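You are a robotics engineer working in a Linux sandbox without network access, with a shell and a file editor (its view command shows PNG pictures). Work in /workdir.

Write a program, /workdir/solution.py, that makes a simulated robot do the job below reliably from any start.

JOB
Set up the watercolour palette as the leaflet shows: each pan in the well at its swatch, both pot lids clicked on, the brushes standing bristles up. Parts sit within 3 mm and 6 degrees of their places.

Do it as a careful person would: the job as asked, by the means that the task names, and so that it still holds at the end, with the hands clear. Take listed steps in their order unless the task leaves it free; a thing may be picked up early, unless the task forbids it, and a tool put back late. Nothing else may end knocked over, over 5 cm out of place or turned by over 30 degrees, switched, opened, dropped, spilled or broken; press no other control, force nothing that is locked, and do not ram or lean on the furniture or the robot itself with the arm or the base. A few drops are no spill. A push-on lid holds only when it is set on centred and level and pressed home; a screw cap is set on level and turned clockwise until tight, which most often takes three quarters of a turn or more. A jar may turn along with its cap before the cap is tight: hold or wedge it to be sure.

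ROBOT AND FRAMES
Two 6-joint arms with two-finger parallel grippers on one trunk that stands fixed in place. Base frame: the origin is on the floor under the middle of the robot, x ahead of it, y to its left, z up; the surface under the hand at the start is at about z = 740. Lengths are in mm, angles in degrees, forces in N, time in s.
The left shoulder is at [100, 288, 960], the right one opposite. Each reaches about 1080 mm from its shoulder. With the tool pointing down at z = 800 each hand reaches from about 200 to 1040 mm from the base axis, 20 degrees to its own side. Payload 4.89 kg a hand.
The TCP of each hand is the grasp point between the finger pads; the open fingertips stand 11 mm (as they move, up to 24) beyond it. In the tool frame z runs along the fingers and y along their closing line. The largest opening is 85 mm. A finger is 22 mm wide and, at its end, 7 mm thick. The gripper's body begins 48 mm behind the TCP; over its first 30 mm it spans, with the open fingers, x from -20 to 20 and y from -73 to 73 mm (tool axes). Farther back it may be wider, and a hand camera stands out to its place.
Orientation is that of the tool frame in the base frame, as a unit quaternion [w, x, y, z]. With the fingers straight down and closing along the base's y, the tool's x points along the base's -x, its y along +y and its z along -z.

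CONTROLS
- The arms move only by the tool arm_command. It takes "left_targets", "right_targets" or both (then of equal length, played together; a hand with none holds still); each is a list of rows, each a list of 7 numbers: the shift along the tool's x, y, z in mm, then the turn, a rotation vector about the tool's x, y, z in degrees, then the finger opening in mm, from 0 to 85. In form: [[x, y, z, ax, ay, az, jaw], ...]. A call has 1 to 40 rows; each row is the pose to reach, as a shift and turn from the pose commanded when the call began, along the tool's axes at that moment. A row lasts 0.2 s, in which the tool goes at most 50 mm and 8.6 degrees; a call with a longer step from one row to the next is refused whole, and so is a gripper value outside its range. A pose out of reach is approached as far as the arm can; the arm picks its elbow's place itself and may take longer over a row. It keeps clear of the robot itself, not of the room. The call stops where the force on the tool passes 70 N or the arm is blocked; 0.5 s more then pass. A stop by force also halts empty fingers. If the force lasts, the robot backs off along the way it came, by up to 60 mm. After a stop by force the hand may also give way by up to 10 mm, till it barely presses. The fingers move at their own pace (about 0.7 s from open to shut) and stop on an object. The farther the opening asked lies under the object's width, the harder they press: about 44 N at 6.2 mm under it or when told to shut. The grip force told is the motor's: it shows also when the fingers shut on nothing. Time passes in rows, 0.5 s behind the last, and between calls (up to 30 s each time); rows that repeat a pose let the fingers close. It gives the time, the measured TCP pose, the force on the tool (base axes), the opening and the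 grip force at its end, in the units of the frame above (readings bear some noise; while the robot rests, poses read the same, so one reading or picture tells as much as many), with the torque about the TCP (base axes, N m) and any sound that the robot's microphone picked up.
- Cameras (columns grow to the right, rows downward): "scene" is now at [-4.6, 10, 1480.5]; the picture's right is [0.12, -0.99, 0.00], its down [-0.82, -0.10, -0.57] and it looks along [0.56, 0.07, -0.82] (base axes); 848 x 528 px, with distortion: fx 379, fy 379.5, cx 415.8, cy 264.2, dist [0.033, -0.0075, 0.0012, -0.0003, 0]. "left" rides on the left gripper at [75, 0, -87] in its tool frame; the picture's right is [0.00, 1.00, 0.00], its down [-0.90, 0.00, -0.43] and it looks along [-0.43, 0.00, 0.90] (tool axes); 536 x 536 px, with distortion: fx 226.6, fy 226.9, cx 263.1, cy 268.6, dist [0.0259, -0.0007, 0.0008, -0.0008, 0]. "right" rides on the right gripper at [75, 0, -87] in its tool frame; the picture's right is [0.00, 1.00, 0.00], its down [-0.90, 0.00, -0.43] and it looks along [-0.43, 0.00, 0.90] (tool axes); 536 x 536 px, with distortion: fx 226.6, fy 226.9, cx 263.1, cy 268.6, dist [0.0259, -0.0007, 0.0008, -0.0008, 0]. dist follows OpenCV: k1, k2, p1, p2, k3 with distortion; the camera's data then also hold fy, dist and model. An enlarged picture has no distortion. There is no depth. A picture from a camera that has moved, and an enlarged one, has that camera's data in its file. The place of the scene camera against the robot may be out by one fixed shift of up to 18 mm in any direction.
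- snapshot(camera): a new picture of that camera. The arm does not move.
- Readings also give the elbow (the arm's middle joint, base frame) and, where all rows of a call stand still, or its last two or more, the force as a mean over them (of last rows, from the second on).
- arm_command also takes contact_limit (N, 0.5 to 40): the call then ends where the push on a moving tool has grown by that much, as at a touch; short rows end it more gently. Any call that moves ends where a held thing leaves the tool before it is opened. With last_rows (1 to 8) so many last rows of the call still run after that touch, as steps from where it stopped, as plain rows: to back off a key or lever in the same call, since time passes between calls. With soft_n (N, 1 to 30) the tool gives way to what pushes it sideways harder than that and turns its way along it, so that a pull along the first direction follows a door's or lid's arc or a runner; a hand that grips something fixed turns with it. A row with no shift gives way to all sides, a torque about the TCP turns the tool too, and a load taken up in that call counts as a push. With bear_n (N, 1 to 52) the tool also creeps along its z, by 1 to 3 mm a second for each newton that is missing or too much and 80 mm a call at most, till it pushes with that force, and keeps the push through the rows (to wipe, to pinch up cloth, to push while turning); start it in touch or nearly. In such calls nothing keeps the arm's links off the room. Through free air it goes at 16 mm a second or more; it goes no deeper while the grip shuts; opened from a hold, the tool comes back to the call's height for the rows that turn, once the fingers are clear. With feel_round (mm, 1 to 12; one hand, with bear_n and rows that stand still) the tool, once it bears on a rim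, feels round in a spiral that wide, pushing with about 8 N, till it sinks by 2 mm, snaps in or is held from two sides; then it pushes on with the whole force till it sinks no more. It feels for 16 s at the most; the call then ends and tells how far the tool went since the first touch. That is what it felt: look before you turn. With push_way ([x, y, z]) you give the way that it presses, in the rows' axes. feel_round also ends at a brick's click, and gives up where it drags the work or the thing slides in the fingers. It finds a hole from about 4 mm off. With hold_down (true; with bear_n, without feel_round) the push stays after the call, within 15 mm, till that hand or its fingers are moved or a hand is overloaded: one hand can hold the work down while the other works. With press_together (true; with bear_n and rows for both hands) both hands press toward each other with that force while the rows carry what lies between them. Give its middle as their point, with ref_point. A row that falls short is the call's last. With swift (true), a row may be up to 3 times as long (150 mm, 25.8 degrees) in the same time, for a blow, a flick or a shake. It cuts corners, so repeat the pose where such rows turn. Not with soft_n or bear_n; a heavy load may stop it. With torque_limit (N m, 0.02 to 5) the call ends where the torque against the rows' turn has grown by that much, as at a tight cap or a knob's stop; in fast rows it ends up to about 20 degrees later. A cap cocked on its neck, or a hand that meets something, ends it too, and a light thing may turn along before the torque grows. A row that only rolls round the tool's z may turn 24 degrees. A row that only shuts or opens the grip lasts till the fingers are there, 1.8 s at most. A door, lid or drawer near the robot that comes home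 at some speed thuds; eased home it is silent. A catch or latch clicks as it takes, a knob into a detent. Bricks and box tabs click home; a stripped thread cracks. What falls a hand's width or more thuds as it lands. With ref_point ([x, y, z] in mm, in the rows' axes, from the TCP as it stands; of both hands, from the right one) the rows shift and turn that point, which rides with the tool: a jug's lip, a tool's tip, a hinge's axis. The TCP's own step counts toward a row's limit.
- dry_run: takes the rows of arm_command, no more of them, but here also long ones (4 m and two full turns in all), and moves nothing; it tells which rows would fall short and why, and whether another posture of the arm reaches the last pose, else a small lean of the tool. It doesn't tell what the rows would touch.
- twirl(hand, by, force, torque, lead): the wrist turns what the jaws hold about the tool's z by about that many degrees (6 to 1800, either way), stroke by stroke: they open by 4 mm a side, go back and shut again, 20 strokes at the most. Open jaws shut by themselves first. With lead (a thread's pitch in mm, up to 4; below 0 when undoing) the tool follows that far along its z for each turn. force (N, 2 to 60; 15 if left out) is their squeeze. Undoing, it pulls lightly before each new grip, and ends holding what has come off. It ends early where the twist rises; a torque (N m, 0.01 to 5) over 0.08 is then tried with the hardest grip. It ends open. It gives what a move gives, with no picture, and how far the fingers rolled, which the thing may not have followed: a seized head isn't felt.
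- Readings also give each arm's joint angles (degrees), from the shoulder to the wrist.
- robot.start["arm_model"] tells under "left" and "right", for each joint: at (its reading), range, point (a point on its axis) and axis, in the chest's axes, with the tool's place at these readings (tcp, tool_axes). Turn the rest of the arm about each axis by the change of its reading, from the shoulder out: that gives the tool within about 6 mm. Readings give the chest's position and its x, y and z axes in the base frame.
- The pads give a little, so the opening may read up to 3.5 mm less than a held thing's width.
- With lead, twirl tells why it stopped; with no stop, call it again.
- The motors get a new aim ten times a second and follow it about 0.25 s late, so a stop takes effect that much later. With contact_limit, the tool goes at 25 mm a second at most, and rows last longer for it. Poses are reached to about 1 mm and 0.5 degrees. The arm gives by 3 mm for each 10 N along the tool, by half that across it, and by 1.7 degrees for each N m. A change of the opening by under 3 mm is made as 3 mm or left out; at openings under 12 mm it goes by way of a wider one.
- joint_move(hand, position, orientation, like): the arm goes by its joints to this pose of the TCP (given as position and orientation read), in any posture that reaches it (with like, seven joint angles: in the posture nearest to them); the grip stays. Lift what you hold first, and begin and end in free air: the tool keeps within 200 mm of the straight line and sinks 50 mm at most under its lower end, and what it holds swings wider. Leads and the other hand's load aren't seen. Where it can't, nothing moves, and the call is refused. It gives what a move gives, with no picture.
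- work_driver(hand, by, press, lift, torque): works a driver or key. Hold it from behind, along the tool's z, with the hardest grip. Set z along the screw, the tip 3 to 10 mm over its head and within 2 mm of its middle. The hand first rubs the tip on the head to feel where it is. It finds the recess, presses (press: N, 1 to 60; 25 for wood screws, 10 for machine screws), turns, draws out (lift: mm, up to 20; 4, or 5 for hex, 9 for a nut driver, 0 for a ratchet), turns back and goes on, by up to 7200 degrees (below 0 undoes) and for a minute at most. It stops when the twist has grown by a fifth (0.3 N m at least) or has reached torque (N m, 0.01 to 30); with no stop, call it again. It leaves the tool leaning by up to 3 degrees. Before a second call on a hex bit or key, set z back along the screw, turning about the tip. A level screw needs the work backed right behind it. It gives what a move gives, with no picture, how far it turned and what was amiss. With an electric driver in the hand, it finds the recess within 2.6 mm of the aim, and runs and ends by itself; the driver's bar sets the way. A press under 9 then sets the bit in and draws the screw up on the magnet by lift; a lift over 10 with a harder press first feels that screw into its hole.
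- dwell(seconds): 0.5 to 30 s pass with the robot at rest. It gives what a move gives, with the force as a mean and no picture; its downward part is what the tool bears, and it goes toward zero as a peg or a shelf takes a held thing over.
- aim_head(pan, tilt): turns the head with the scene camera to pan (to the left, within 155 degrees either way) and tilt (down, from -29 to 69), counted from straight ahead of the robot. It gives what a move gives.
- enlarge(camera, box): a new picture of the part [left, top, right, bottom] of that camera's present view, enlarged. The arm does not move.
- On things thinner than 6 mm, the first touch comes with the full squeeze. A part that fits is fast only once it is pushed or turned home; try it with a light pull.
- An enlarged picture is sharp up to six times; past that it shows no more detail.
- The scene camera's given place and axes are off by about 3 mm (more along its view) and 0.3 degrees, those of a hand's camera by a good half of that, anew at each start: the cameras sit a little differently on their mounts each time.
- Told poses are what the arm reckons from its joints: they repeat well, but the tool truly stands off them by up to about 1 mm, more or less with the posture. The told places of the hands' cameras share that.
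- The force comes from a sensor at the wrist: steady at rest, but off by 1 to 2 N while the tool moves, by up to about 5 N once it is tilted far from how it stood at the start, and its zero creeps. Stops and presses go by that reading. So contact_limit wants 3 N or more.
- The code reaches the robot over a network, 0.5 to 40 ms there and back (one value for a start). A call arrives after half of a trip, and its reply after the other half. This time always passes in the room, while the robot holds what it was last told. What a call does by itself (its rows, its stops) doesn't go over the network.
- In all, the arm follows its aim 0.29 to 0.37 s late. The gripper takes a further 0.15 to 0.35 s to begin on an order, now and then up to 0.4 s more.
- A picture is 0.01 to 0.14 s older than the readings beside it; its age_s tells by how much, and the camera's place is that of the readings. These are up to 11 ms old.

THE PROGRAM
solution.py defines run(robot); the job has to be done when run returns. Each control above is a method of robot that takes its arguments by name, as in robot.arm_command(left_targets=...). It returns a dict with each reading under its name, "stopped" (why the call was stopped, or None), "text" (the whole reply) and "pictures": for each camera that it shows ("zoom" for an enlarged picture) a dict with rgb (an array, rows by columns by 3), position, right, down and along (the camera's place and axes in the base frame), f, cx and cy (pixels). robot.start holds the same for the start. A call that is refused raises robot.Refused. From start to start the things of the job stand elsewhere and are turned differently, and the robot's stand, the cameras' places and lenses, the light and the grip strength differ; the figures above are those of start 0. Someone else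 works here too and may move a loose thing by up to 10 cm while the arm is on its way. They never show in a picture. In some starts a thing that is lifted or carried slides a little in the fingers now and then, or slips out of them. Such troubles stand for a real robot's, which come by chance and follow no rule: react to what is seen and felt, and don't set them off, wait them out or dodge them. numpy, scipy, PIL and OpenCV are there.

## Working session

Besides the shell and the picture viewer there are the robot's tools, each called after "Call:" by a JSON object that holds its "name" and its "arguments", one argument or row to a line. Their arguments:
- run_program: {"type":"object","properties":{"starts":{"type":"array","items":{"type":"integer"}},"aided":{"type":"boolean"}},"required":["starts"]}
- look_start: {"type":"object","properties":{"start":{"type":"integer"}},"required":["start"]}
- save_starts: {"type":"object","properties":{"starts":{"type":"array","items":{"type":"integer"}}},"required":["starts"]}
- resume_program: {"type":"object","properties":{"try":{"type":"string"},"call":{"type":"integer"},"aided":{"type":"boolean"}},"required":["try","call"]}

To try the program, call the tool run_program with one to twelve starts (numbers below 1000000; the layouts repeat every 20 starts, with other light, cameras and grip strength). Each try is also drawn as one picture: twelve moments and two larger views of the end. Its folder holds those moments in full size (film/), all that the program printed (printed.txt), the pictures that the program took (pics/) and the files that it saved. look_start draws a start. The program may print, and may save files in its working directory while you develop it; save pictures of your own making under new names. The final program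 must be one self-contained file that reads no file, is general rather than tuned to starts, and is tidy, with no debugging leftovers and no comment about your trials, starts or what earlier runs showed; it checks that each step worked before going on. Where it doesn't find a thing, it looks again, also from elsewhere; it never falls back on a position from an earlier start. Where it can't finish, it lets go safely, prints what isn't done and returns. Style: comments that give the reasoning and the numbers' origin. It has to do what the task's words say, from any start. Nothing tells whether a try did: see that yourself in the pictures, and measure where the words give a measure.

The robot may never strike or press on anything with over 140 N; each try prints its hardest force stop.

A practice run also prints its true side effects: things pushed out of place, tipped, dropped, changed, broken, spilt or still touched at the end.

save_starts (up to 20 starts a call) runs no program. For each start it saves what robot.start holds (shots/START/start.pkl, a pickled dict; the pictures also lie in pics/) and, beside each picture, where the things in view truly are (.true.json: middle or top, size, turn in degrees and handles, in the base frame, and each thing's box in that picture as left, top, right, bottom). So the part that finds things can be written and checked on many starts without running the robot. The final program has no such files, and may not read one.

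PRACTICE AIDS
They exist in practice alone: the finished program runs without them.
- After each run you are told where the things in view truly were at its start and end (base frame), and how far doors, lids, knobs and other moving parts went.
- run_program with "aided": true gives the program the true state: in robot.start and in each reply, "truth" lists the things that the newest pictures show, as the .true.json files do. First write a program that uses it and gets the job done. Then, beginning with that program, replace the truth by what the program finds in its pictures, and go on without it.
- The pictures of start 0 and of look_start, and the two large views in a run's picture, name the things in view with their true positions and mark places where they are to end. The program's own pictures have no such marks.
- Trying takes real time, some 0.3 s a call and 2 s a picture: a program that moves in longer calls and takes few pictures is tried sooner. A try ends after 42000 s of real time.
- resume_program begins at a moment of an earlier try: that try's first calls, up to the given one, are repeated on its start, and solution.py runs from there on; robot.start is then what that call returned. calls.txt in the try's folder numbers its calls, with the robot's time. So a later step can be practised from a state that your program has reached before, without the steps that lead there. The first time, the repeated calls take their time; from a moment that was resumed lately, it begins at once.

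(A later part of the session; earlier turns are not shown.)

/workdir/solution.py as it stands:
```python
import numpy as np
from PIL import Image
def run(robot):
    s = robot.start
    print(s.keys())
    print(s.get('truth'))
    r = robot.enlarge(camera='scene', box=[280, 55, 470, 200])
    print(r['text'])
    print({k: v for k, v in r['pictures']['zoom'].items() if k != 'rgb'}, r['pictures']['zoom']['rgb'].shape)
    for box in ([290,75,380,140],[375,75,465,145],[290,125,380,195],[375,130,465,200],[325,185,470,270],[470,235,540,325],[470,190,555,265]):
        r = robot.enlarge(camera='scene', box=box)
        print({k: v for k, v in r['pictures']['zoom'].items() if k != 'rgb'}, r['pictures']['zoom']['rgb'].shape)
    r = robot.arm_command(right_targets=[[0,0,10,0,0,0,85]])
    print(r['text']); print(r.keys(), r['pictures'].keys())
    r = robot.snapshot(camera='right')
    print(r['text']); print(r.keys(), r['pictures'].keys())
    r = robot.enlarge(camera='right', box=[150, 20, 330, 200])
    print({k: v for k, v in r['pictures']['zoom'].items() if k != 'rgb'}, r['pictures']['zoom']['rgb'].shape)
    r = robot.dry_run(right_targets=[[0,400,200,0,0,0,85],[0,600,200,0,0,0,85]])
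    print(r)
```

Call:
{"name": "run_program", "arguments": {
  "starts": [0],
  "aided": true
}}

```text
start 0: the program ran to its end; ended at 1 s after 12 calls; force stops 0; side effects: none; picture: runs/003_start0/film.png
truly, at the start (base frame, mm): wooden palette middle [594.0, 126.0, 751.0], turned -85.0 degrees; deep white pan middle [379.0, 334.0, 746.0], turned 24.0 degrees; deep silver pan middle [440.0, 198.0, 746.0], turned -91.0 degrees; deep gold pan middle [442.0, 349.0, 746.0], turned -179.0 degrees; deep copper pan middle [641.0, 349.0, 746.0], turned -64.0 degrees; deep bronze pan middle [455.0, 118.0, 746.0], turned -148.0 degrees; deep red pan middle [405.0, 473.0, 746.0], turned 173.0 degrees; deep pink pan middle [444.0, 292.0, 746.0], turned -66.0 degrees; deep purple pan middle [563.0, 369.0, 746.0], turned 27.0 degrees; deep blue pan middle [371.0, 114.0, 746.0], turned -92.0 degrees; deep teal pan middle [495.0, 354.0, 746.0], turned -78.0 degrees; deep green pan middle [437.0, 415.0, 746.0], turned 167.0 degrees; deep black pan middle [561.0, 461.0, 746.0], turned -6.0 degrees; steel water pot middle [667.0, -95.0, 757.0], turned -68.0 degrees; steel water pot middle [447.0, -9.0, 757.0], turned -67.0 degrees; mixing dish middle [371.0, 235.0, 748.0], turned 149.0 degrees
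truly, at the end (base frame, mm): wooden palette middle [594.0, 126.0, 751.0], turned -85.0 degrees; deep white pan middle [379.0, 334.0, 746.0], turned 24.0 degrees; deep silver pan middle [440.0, 198.0, 746.0], turned -91.0 degrees; deep gold pan middle [442.0, 349.0, 746.0], turned -179.0 degrees; deep copper pan middle [641.0, 349.0, 746.0], turned -64.0 degrees; deep bronze pan middle [455.0, 118.0, 746.0], turned -148.0 degrees; deep red pan middle [405.0, 473.0, 746.0], turned 173.0 degrees; deep pink pan middle [444.0, 292.0, 746.0], turned -66.0 degrees; deep purple pan middle [563.0, 369.0, 746.0], turned 27.0 degrees; deep blue pan middle [371.0, 114.0, 746.0], turned -92.0 degrees; deep teal pan middle [495.0, 354.0, 746.0], turned -78.0 degrees; deep green pan middle [437.0, 415.0, 746.0], turned 167.0 degrees; deep black pan middle [561.0, 461.0, 746.0], turned -6.0 degrees; steel water pot middle [667.0, -95.0, 757.0], turned -68.0 degrees; steel water pot middle [447.0, -9.0, 757.0], turned -67.0 degrees; mixing dish middle [371.0, 235.0, 748.0], turned 149.0 degrees
ht hand would fall short': 'row 2 (row 2: joint 3 at its end (1 is at the shoulder); short by 181.0 mm and 0.0 degrees; no clear posture reaches the last pose from here)', 'truth': [{'name': 'wooden palette', 'centre': [594.0, 126.0, 751.0], 'size': [300.0, 172.0, 22.0], 'yaw': -85.0, 'tilt': 0, 'foot_top_z': [740.0, 762.0]}, {'name': 'deep white pan', 'centre': [379.0, 334.0, 746.0], 'size': [33.0, 33.0, 12.0], 'yaw': 24.0, 'tilt': 0, 'foot_top_z': [740.0, 752.0]}, {'name': 'deep silver pan', 'centre': [440.0, 198.0, 746.0], 'size': [33.0, 33.0, 12.0], 'yaw': -91.0, 'tilt': 0, 'foot_top_z': [740.0, 752.0]}, {'name': 'deep gold pan', 'centre': [442.0, 349.0, 746.0], 'size': [33.0, 33.0, 12.0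], 'yaw': -179.0, 'tilt': 0, 'foot_top_z': [740.0, 752.0]}, {'name': 'deep copper pan', 'centre': [641.0, 349.0, 746.0], 'size': [33.0, 33.0, 12.0], 'yaw': -64.0, 'tilt': 0, 'foot_top_z': [740.0, 752.0]}, {'name': 'deep bronze pan', 'centre': [455.0, 118.0, 746.0], 'size': [33.0, 33.0, 12.0], 'yaw': -148.0, 'tilt': 0, 'foot_top_z': [740.0, 752.0]}, {'name': 'deep red pan', 'centre': [405.0, 473.0, 746.0], 'size': [33.0, 33.0, 12.0], 'yaw': 173.0, 'tilt': 0, 'foot_top_z': [740.0, 752.0]}, {'name': 'deep pink pan', 'centre': [444.0, 292.0, 746.0], 'size': [33.0, 33.0, 12.0], 'yaw': -66.0, 'tilt': 0, 'foot_top_z': [740.0, 752.0]}, {'name': 'deep purple pan', 'centre': [563.0, 369.0, 746.0], 'size': [33.0, 33.0, 12.0], 'yaw': 27.0, 'tilt': 0, 'foot_top_z': [740.0, 752.0]}, {'name': 'deep blue pan', 'centre': [371.0, 114.0, 746.0], 'size': [33.0, 33.0, 12.0], 'yaw': -92.0, 'tilt': 0, 'foot_top_z': [740.0, 752.0]}, {'name': 'deep teal pan', 'centre': [495.0, 354.0, 746.0], 'size': [33.0, 33.0, 12.0], 'yaw': -78.0, 'tilt': 0, 'foot_top_z': [740.0, 752.0]}, {'name': 'deep green pan', 'centre': [437.0, 415.0, 746.0], 'size': [33.0, 33.0, 12.0], 'yaw': 167.0, 'tilt': 0, 'foot_top_z': [740.0, 752.0]}, {'name': 'deep black pan', 'centre': [561.0, 461.0, 746.0], 'size': [33.0, 33.0, 12.0], 'yaw': -6.0, 'tilt': 0, 'foot_top_z': [740.0, 752.0]}, {'name': 'steel water pot', 'centre': [667.0, -95.0, 757.0], 'size': [36.0, 36.0, 34.0], 'yaw': -68.0, 'tilt': 0, 'foot_top_z': [740.0, 774.0]}, {'name': 'steel water pot', 'centre': [447.0, -9.0, 757.0], 'size': [36.0, 36.0, 34.0], 'yaw': -67.0, 'tilt': 0, 'foot_top_z': [740.0, 774.0]}, {'name': 'mixing dish', 'centre': [371.0, 235.0, 748.0], 'size': [44.0, 44.0, 16.0], 'yaw': 149.0, 'tilt': 0, 'foot_top_z': [740.0, 756.0]}], 'pictures': {}}
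```

```bash
cd /workdir; ls runs/003_start0 runs/003_start0/pics; cat runs/003_start0/calls.txt; cut -c1-700 runs/003_start0/printed.txt | head -120
```

```text
runs/003_start0:
calls.txt
film
film.png
pics
printed.txt
solution.py

runs/003_start0/pics:
000_left.json
000_left.png
000_right.json
000_right.png
000_scene.json
000_scene.png
001_zoom.json
001_zoom.png
002_zoom.json
002_zoom.png
003_zoom.json
003_zoom.png
004_zoom.json
004_zoom.png
005_zoom.json
005_zoom.png
006_zoom.json
006_zoom.png
007_zoom.json
007_zoom.png
008_zoom.json
008_zoom.png
010_right.json
010_right.png
011_zoom.json
011_zoom.png
1 0.1 s enlarge
2 0.1 s enlarge
3 0.1 s enlarge
4 0.2 s enlarge
5 0.2 s enlarge
6 0.2 s enlarge
7 0.2 s enlarge
8 0.3 s enlarge
9 1.1 s arm_command
10 1.1 s snapshot
11 1.2 s enlarge
12 1.2 s dry_run
dict_keys(['stopped', 'text', 'clock', 'left_position', 'left_orientation', 'left_contact_force', 'left_moment', 'left_finger_gap', 'left_finger_force', 'left_joint angles', 'left_elbow', 'right_position', 'right_orientation', 'right_contact_force', 'right_moment', 'right_finger_gap', 'right_finger_force', 'right_joint angles', 'right_elbow', 'chest position', 'chest axes', 'head pan, tilt', 'truth', 'pictures', 'arm_model'])
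[{'name': 'wooden palette', 'centre': [594.0, 126.0, 751.0], 'size': [300.0, 172.0, 22.0], 'yaw': -85.0, 'tilt': 0, 'foot_top_z': [740.0, 762.0]}, {'name': 'deep white pan', 'centre': [379.0, 334.0, 746.0], 'size': [33.0, 33.0, 12.0], 'yaw': 24.0, 'tilt': 0, 'foot_top_z': [740.0, 752.0]}, {'name': 'deep silver pan', 'centre': [440.0, 198.0, 746.0], 'size': [33.0, 33.0, 12.0], 'yaw': -91.0, 'tilt': 0, 'foot_top_z': [740.0, 752.0]}, {'name': 'deep gold pan', 'centre': [442.0, 349.0, 746.0], 'size': [33.0, 33.0, 12.0], 'yaw': -179.0, 'tilt': 0, 'foot_top_z': [740.0, 752.0]}, {'name': 'deep copper pan', 'centre': [641.0, 349.0, 746.0], 'size': [33.0, 33.0, 12.0], 'yaw': -64.0, 'tilt': 0, 'foot_t
3.67 times; it has an f, cx and cy of its own
{'position': array([  -4.5,   10. , 1480.5]), 'right': array([ 0.1217, -0.9926,  0.    ]), 'down': array([-0.8162, -0.1   , -0.5691]), 'along': array([ 0.5649,  0.0692, -0.8223]), 'f': 1391.2, 'cx': 572.5, 'cy': 761.2, 'age_s': 0.028} (527, 848, 3)
{'position': array([  -4.6,   10. , 1480.5]), 'right': array([ 0.1217, -0.9926,  0.    ]), 'down': array([-0.8161, -0.1001, -0.5691]), 'along': array([ 0.5649,  0.0692, -0.8223]), 'f': 3098.7, 'cx': 1080.2, 'cy': 1535.5, 'age_s': 0.034} (527, 848, 3)
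{'position': array([  -4.6,   10. , 1480.5]), 'right': array([ 0.1217, -0.9926,  0.    ]), 'down': array([-0.8161, -0.1001, -0.5691]), 'along': array([ 0.5649,  0.0692, -0.8223]), 'f': 2889.5, 'cx': 392.0, 'cy': 1431.9, 'age_s': 0.031} (527, 848, 3)
{'position': array([  -4.6,   10. , 1480.5]), 'right': array([ 0.1217, -0.9926,  0.    ]), 'down': array([-0.8161, -0.1001, -0.5691]), 'along': array([ 0.5649,  0.0692, -0.8223]), 'f': 2862.8, 'cx': 1031.5, 'cy': 1046.8, 'age_s': 0.028} (527, 848, 3)
{'position': array([  -4.6,   10. , 1480.5]), 'right': array([ 0.1217, -0.9926,  0.    ]), 'down': array([-0.8161, -0.1001, -0.5691]), 'along': array([ 0.5649,  0.0693, -0.8223]), 'f': 2869.4, 'cx': 392.3, 'cy': 1012.0, 'age_s': 0.024} (527, 848, 3)
{'position': array([  -4.6,   10. , 1480.5]), 'right': array([ 0.1217, -0.9926,  0.    ]), 'down': array([-0.8161, -0.1001, -0.5691]), 'along': array([ 0.5649,  0.0693, -0.8223]), 'f': 2219.7, 'cx': 530.9, 'cy': 477.9, 'age_s': 0.021} (527, 848, 3)
{'position': array([  -4.6,   10. , 1480.5]), 'right': array([ 0.1217, -0.9926,  0.    ]), 'down': array([-0.8162, -0.1001, -0.5691]), 'along': array([ 0.5649,  0.0693, -0.8223]), 'f': 2226.1, 'cx': -98.6, 'cy': 170.9, 'age_s': 0.031} (527, 848, 3)
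{'position': array([  -4.5,   10. , 1480.5]), 'right': array([ 0.1217, -0.9926,  0.    ]), 'down': array([-0.8162, -0.1001, -0.5691]), 'along': array([ 0.5649,  0.0693, -0.8223]), 'f': 2668.9, 'cx': -255.0, 'cy': 521.0, 'age_s': 0.028} (527, 848, 3)
clock: 1.1
left_position: [473.8, 405.2, 989.0]
left_orientation: [0.0, 0.0, 1.0, 0.0]
left_contact_force: [0.0, 0.2, 0.0]
left_moment: [-0.03, 0.0, 0.0]
left_finger_gap: 85.1
left_finger_force: 0.0
left_joint angles: [-16.9, -9.7, 0.0, 121.8, 112.2, 90.0, -16.9]
left_elbow: [-6.1, 393.1, 1378.8]
right_position: [556.9, -65.1, 1032.6]
right_orientation: [0.0, 0.001, 1.0, 0.001]
right_contact_force: [0.2, 0.0, 0.1]
right_moment: [0.0, 0.02, 0.01]
right_finger_gap: 85.1
right_finger_force: 0.1
right_joint angles: [22.8, 15.7, 0.0, 88.2, 103.9, 89.9, 22.8]
right_elbow: [163.0, -369.0, 1369.1]
right joints allow a turn about the tool's z of: [150.0, -190.0]
chest position: [0.1, 0.1, 959.8]
chest axes: [[1.0, 0.0, 0.0], [0.0, 1.0, 0.0], [0.0, 0.0, 1.0]]
head pan, tilt: [7.0, 55.3]
dict_keys(['stopped', 'text', 'clock', 'left_position', 'left_orientation', 'left_contact_force', 'left_moment', 'left_finger_gap', 'left_finger_force', 'left_joint angles', 'left_elbow', 'right_position', 'right_orientation', 'right_contact_force', 'right_moment', 'right_finger_gap', 'right_finger_force', 'right_joint angles', 'right_elbow', "right joints allow a turn about the tool's z of", 'chest position', 'chest axes', 'head pan, tilt', 'truth', 'pictures']) dict_keys([])
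taken
dict_keys(['stopped', 'text', 'taken', 'truth', 'pictures']) dict_keys(['right'])
{'position': array([ 482. ,  -65.8, 1120.9]), 'right': array([0.0021, 1.    , 0.0012]), 'down': array([ 0.9028, -0.0024,  0.4301]), 'along': array([ 4.301e-01,  2.000e-04, -9.028e-01]), 'f': 679.5, 'cx': 335.9, 'cy': 732.4, 'age_s': 0.035} (536, 536, 3)
{'stopped': None, 'text': 'right hand would fall short: row 2 (row 2: joint 3 at its end (1 is at the shoulder); short by 181.0 mm and 0.0 degrees; no clear posture reaches the last pose from here)', 'right hand would fall short': 'row 2 (row 2: joint 3 at its end (1 is at the shoulder); short by 181.0 mm and 0.0 degrees; no clear posture reaches the last pose from here)', 'truth': [{'name': 'wooden palette', 'centre': [594.0, 126.0, 751.0], 'size': [300.0, 172.0, 22.0], 'yaw': -85.0, 'tilt': 0, 'foot_top_z': [740.0, 762.0]}, {'name': 'deep white pan', 'centre': [379.0, 334.0, 746.0], 'size': [33.0, 33.0, 12.0], 'yaw': 24.0, 'tilt': 0, 'foot_top_z': [740.0, 752.0]}, {'name': 'deep silver pan
```

View /workdir/runs/003_start0/film.png

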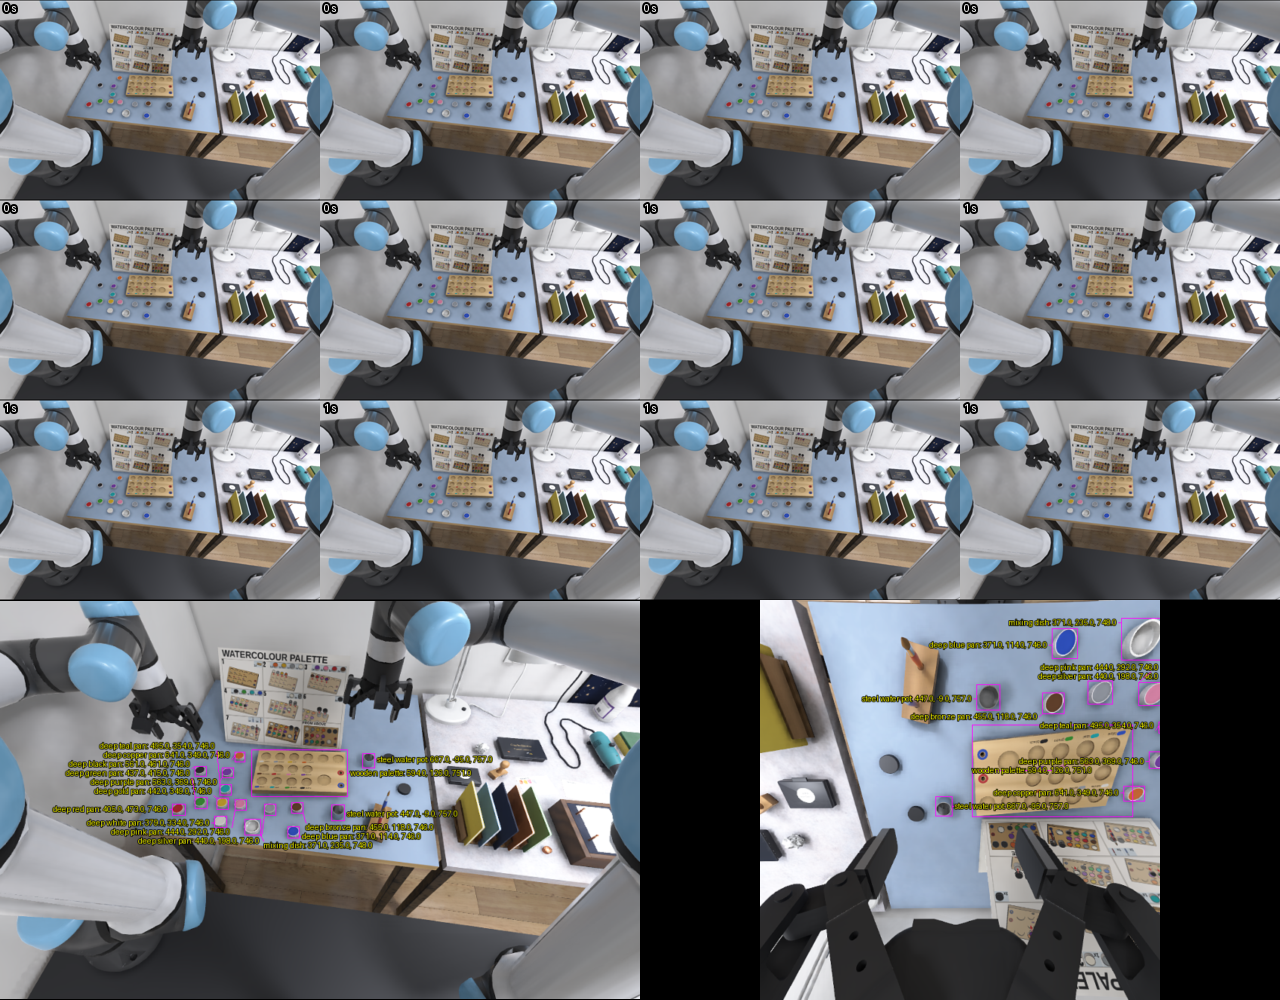

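View /workdir/runs/003_start0/pics/001_zoom.png

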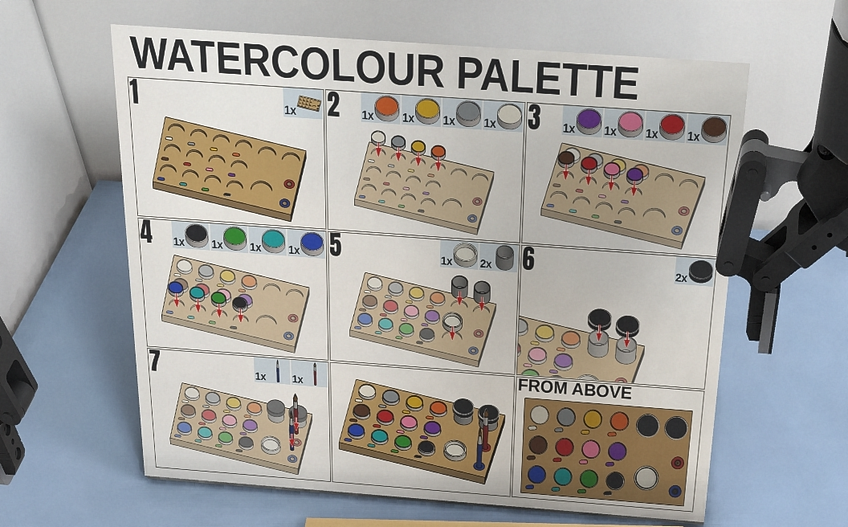

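```bash
cd /workdir; python3 -c "
from PIL import Image
W=Image.new('RGB',(1696,1054))
for i,n in enumerate([2,3,4,5]):
    W.paste(Image.open(f'runs/003_start0/pics/00{n}_zoom.png'),((i%2)*848,(i//2)*527))
W.save('v/a.png')
for i,n in enumerate([6,7,8,11]):
    W.paste(Image.open(f'runs/003_start0/pics/{n:03d}_zoom.png'),((i%2)*848,(i//2)*527))
W.save('v/b.png')
"
```

```text
(no output)
```

View /workdir/v/a.png

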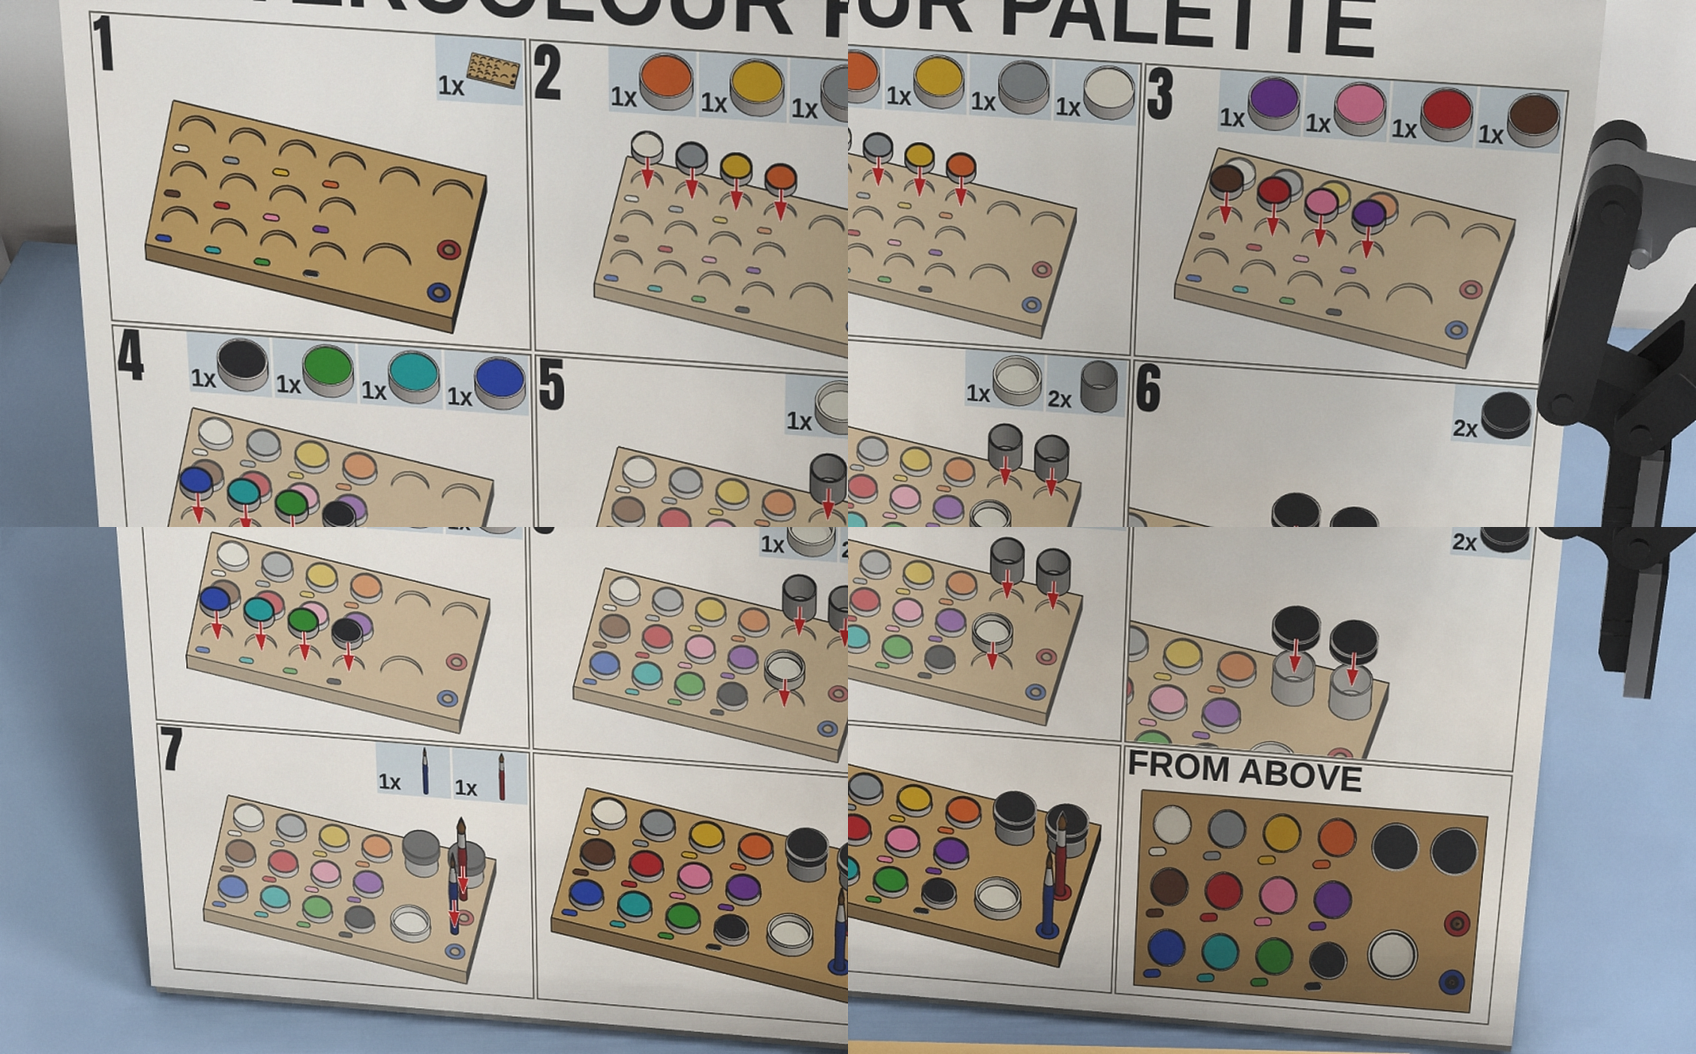

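View /workdir/v/b.png

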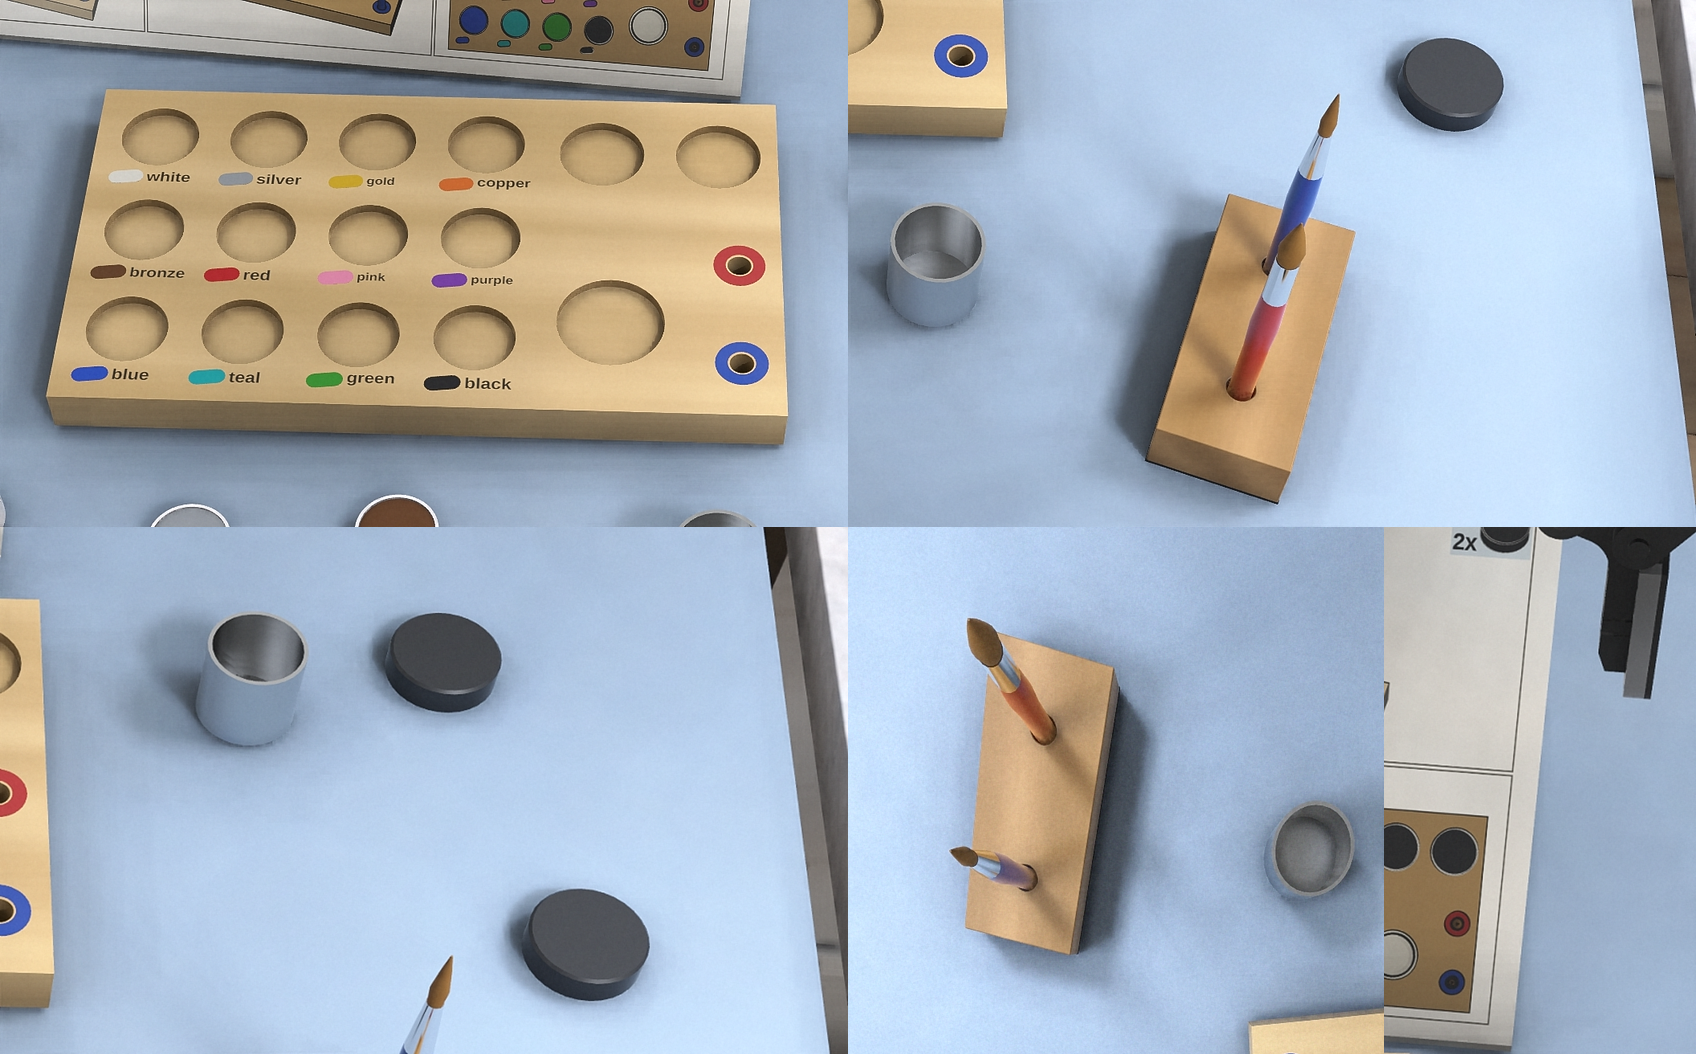

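```bash
cd /workdir; mkdir -p dev; cat > dev/xlib.py <<'EOF'
import numpy as np, cv2, pickle, time
from scipy.spatial.transform import Rotation as Rot
DOWN = np.diag([-1.0, 1.0, -1.0])
def down(yaw):
    return Rot.from_euler('z', yaw, degrees=True).as_matrix() @ DOWN
def qmat(q):
    return Rot.from_quat([q[1], q[2], q[3], q[0]]).as_matrix()
class X:
    def __init__(s, robot):
        s.r = robot; s.last = robot.start
        s.jaw = {h: s.last[h+'_finger_gap'] if s.last[h+'_finger_gap']<84 else 85 for h in ('left','right')}
    def pose(s, h):
        return np.array(s.last[h+'_position'], float), qmat(s.last[h+'_orientation'])
    def go(s, h, p=None, R=None, jaw=None, step=40, hold=0, **kw):
        p0, R0 = s.pose(h)
        p = p0 if p is None else np.array(p, float); R = R0 if R is None else R
        if jaw is not None: s.jaw[h] = jaw
        d = R0.T @ (p - p0); rv = np.degrees(Rot.from_matrix(R0.T @ R).as_rotvec())
        n = int(max(1, np.ceil(np.linalg.norm(d)/step), np.ceil(np.linalg.norm(rv)/8)))
        rows = [[*(d*i/n), *(rv*i/n), s.jaw[h]] for i in range(1, n+1)]
        rows += [rows[-1]]*hold
        s.last = s.r.arm_command(**{h+'_targets': [[float(v) for v in r] for r in rows]}, **kw)
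        if s.last['stopped']: print('STOP', s.last['stopped'])
        return s.last
    def rep(s, h, tag=''):
        l = s.last
        print(tag, 't', l['clock'], l[h+'_position'], l[h+'_orientation'], 'F', l[h+'_contact_force'], 'M', l[h+'_moment'], 'gap', l[h+'_finger_gap'], l[h+'_finger_force'], {k: v for k, v in l.items() if k not in s.r.start and 'allow' not in k})
EOF
cat > dev/vlib.py <<'EOF'
import numpy as np, cv2, json
from PIL import Image
class Cam:
    def __init__(s, d):
        s.p = np.array(d['position'], float)
        R = np.array([d['right'], d['down'], d['along']], float).T
        u, _, vt = np.linalg.svd(R); s.R = u @ vt
        s.fx = d['f']; s.fy = d.get('fy', d['f']); s.cx = d['cx']; s.cy = d['cy']
        s.dist = np.array(d.get('dist', [0]*5), float); s.rgb = d.get('rgb')
    def proj(s, P):
        q = (np.asarray(P, float) - s.p) @ s.R
        x, y = q[...,0]/q[...,2], q[...,1]/q[...,2]
        k1,k2,p1,p2,k3 = s.dist; r2 = x*x+y*y; g = 1+r2*(k1+r2*(k2+r2*k3))
        xd = x*g+2*p1*x*y+p2*(r2+2*x*x); yd = y*g+p1*(r2+2*y*y)+2*p2*x*y
        return np.stack([s.fx*xd+s.cx, s.fy*yd+s.cy], -1)
    def ray(s, uv):
        uv = np.asarray(uv, float).reshape(-1,1,2)
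        K = np.array([[s.fx,0,s.cx],[0,s.fy,s.cy],[0,0,1]])
        n = cv2.undistortPoints(uv, K, s.dist).reshape(-1,2)
        return np.c_[n, np.ones(len(n))] @ s.R.T
    def plane(s, uv, z):
        d = s.ray(uv); return s.p + d*((z-s.p[2])/d[:,2])[:,None]
    def ortho(s, c, yaw, w, h, z, res):
        a = np.radians(yaw); ex = np.array([np.cos(a), np.sin(a), 0]); ey = np.array([-np.sin(a), np.cos(a), 0])
        u = (np.arange(int(w*res))-(int(w*res)-1)/2)/res; v = -(np.arange(int(h*res))-(int(h*res)-1)/2)/res
        P = np.array([c[0], c[1], z]) + u[None,:,None]*ex + v[:,None,None]*ey
        m = s.proj(P).astype(np.float32)
        return cv2.remap(s.rgb, m[...,0], m[...,1], cv2.INTER_CUBIC)
def load(path):
    d = json.load(open(path+'.json')); d['rgb'] = np.array(Image.open(path+'.png').convert('RGB')); return Cam(d)
def tri(cams, uvs):
    A = np.zeros((3,3)); b = np.zeros(3)
    for c, uv in zip(cams, uvs):
        d = c.ray(uv)[0]; d /= np.linalg.norm(d); M = np.eye(3)-np.outer(d,d); A += M; b += M@c.p
    return np.linalg.solve(A, b)
def sheet(paths, out, cols=3, scale=1):
    ims = [Image.open(p).convert('RGB') if isinstance(p, str) else Image.fromarray(p) for p in paths]
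    if scale != 1: ims = [i.resize((int(i.width*scale), int(i.height*scale)), Image.LANCZOS) for i in ims]
    w = max(i.width for i in ims); h = max(i.height for i in ims)
    W = Image.new('RGB', (w*min(cols,len(ims)), h*((len(ims)+cols-1)//cols)))
    for k, i in enumerate(ims): W.paste(i, (k%cols*w, k//cols*h))
    W.save(out)
EOF
cat > dev/e1.py <<'EOF'
def run(robot):
    x = X(robot)
    t0=time.time()
    x.go('right', [450, -300, 1040], down(0)); x.rep('right')
    # left camera straight down over the palette
    tilt = Rot.from_euler('y', 25.5, degrees=True).as_matrix()
    for yaw, p in ((0, [600,126,930]), (0,[600,200,850]), (0,[600,50,850])):
        x.go('left', [p[0],p[1],max(p[2],900)], down(yaw)); x.go('left', p, down(yaw), hold=2); x.rep('left')
        robot.snapshot(camera='left')
        robot.enlarge(camera='left', box=[88, 0, 448, 360])
    x.go('left', [600,126,930], down(0), jaw=85)
    x.go('left', [610,126,900], tilt@down(0), hold=2); x.rep('left')
    robot.snapshot(camera='left')
    for b in ([88, 100, 268, 280],[178, 100, 358, 280],[268, 100, 448, 280]):
        robot.enlarge(camera='left', box=b)
    x.go('left', [600,126,930], down(0))
    x.go('left', [600,380,930], down(-70), hold=2); x.rep('left')
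    robot.snapshot(camera='left')
    robot.snapshot(camera='scene')
    x.go('left', [450,400,1000], down(0), hold=2); x.rep('left')
    x.go('right', [620,-200,960], down(70), hold=2); x.rep('right')
    robot.snapshot(camera='right')
    robot.snapshot(camera='scene')
    print(time.time()-t0)
EOF
cat dev/xlib.py dev/e1.py > solution.py
```

```text
(no output)
```

Call:
{"name": "run_program", "arguments": {
  "starts": [0]
}}

```text
start 0: the program ran to its end; ended at 24 s after 27 calls; force stops 0; side effects: none; picture: runs/004_start0/film.png
truly, at the start (base frame, mm): wooden palette middle [594.0, 126.0, 751.0], turned -85.0 degrees; deep white pan middle [379.0, 334.0, 746.0], turned 24.0 degrees; deep silver pan middle [440.0, 198.0, 746.0], turned -91.0 degrees; deep gold pan middle [442.0, 349.0, 746.0], turned -179.0 degrees; deep copper pan middle [641.0, 349.0, 746.0], turned -64.0 degrees; deep bronze pan middle [455.0, 118.0, 746.0], turned -148.0 degrees; deep red pan middle [405.0, 473.0, 746.0], turned 173.0 degrees; deep pink pan middle [444.0, 292.0, 746.0], turned -66.0 degrees; deep purple pan middle [563.0, 369.0, 746.0], turned 27.0 degrees; deep blue pan middle [371.0, 114.0, 746.0], turned -92.0 degrees; deep teal pan middle [495.0, 354.0, 746.0], turned -78.0 degrees; deep green pan middle [437.0, 415.0, 746.0], turned 167.0 degrees; deep black pan middle [561.0, 461.0, 746.0], turned -6.0 degrees; steel water pot middle [667.0, -95.0, 757.0], turned -68.0 degrees; steel water pot middle [447.0, -9.0, 757.0], turned -67.0 degrees; mixing dish middle [371.0, 235.0, 748.0], turned 149.0 degrees
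truly, at the end (base frame, mm): wooden palette middle [594.0, 126.0, 751.0], turned -85.0 degrees; deep white pan middle [379.0, 334.0, 746.0], turned 24.0 degrees; deep silver pan middle [440.0, 198.0, 746.0], turned -91.0 degrees; deep gold pan middle [442.0, 349.0, 746.0], turned -179.0 degrees; deep copper pan middle [641.0, 349.0, 746.0], turned -64.0 degrees; deep bronze pan middle [455.0, 118.0, 746.0], turned -148.0 degrees; deep red pan middle [405.0, 473.0, 746.0], turned 173.0 degrees; deep pink pan middle [444.0, 292.0, 746.0], turned -66.0 degrees; deep purple pan middle [563.0, 369.0, 746.0], turned 27.0 degrees; deep blue pan middle [371.0, 114.0, 746.0], turned -92.0 degrees; deep teal pan middle [495.0, 354.0, 746.0], turned -78.0 degrees; deep green pan middle [437.0, 415.0, 746.0], turned 167.0 degrees; deep black pan middle [561.0, 461.0, 746.0], turned -6.0 degrees; steel water pot middle [667.0, -95.0, 757.0], turned -68.0 degrees; steel water pot middle [447.0, -9.0, 757.0], turned -67.0 degrees; mixing dish middle [371.0, 235.0, 748.0], turned 149.0 degrees
 t 2.1 [449.7, -299.5, 1039.8] [0.001, 0.0, 1.0, 0.003] F [0.0, 0.6, -0.1] M [-0.1, 0.01, 0.0] gap 85.1 0.1 {}
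 t 5.6 [600.3, 126.6, 929.9] [0.0, 0.0, 1.0, 0.0] F [-0.6, 0.4, -0.1] M [-0.05, -0.12, -0.01] gap 85.1 0.1 {'left_mean force': [-0.71, 0.24, -0.22], 'right_mean force': [0.01, 0.5, -0.34]}
 t 8.1 [599.6, 200.1, 850.5] [0.0, 0.0, 1.0, 0.0] F [-0.3, -0.3, 0.6] M [0.05, -0.06, 0.0] gap 85.1 0.1 {'left_mean force': [-0.01, -0.25, 0.21], 'right_mean force': [0.31, 0.27, -0.2]}
 t 11.1 [600.1, 49.6, 850.5] [0.0, 0.0, 1.0, 0.0] F [-0.4, 0.0, 0.5] M [0.0, -0.07, 0.0] gap 85.1 0.0 {'left_mean force': [-0.23, -0.18, 0.19], 'right_mean force': [0.16, 0.05, -0.05]}
 t 14.2 [610.9, 125.2, 900.0] [-0.221, 0.001, 0.975, -0.001] F [1.0, 0.0, 0.9] M [-0.01, 0.04, 0.0] gap 85.1 0.1 {'left_mean force': [0.73, 0.12, 1.1], 'right_mean force': [-0.05, 0.22, -0.14]}
 t 18.6 [600.7, 380.1, 929.9] [0.001, 0.572, 0.82, -0.001] F [-0.3, -0.5, 0.2] M [0.08, -0.06, -0.01] gap 85.1 0.0 {'left_mean force': [-0.37, -0.08, -0.04], 'right_mean force': [-0.05, -0.21, -0.07]}
 t 21.5 [449.9, 400.0, 999.5] [0.0, 0.004, 1.0, -0.001] F [0.1, -0.1, 0.0] M [0.02, 0.0, -0.01] gap 85.1 0.1 {'left_mean force': [-0.41, -0.15, -0.02], 'right_mean force': [0.29, -0.24, -0.14]}
 t 24.3 [620.6, -200.6, 959.5] [-0.003, -0.572, 0.82, -0.001] F [0.0, -0.2, -0.3] M [0.02, -0.01, 0.0] gap 85.1 0.0 {'left_mean force': [-0.09, -0.14, -0.04], 'right_mean force': [0.31, 0.11, -0.27]}
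21.494460582733154
```

```bash
cd /workdir; ls runs/004_start0/pics/*.png | xargs -n1 basename | tr '\n' ' '; python3 -c "
import sys,glob; sys.path.insert(0,'dev')
from vlib import *
f=sorted(glob.glob('runs/004_start0/pics/*.png'))[3:]
g=[p for p in f if 'scene' not in p]
sheet(g,'v/a.png',4,0.9)
sheet([p for p in f if 'scene' in p],'v/b.png',2)
"
```

```text
000_left.png 000_right.png 000_scene.png 005_left.png 006_zoom.png 009_left.png 010_zoom.png 014_left.png 015_zoom.png 018_left.png 019_zoom.png 020_zoom.png 021_zoom.png 025_left.png 026_scene.png 030_right.png 031_scene.png 
```

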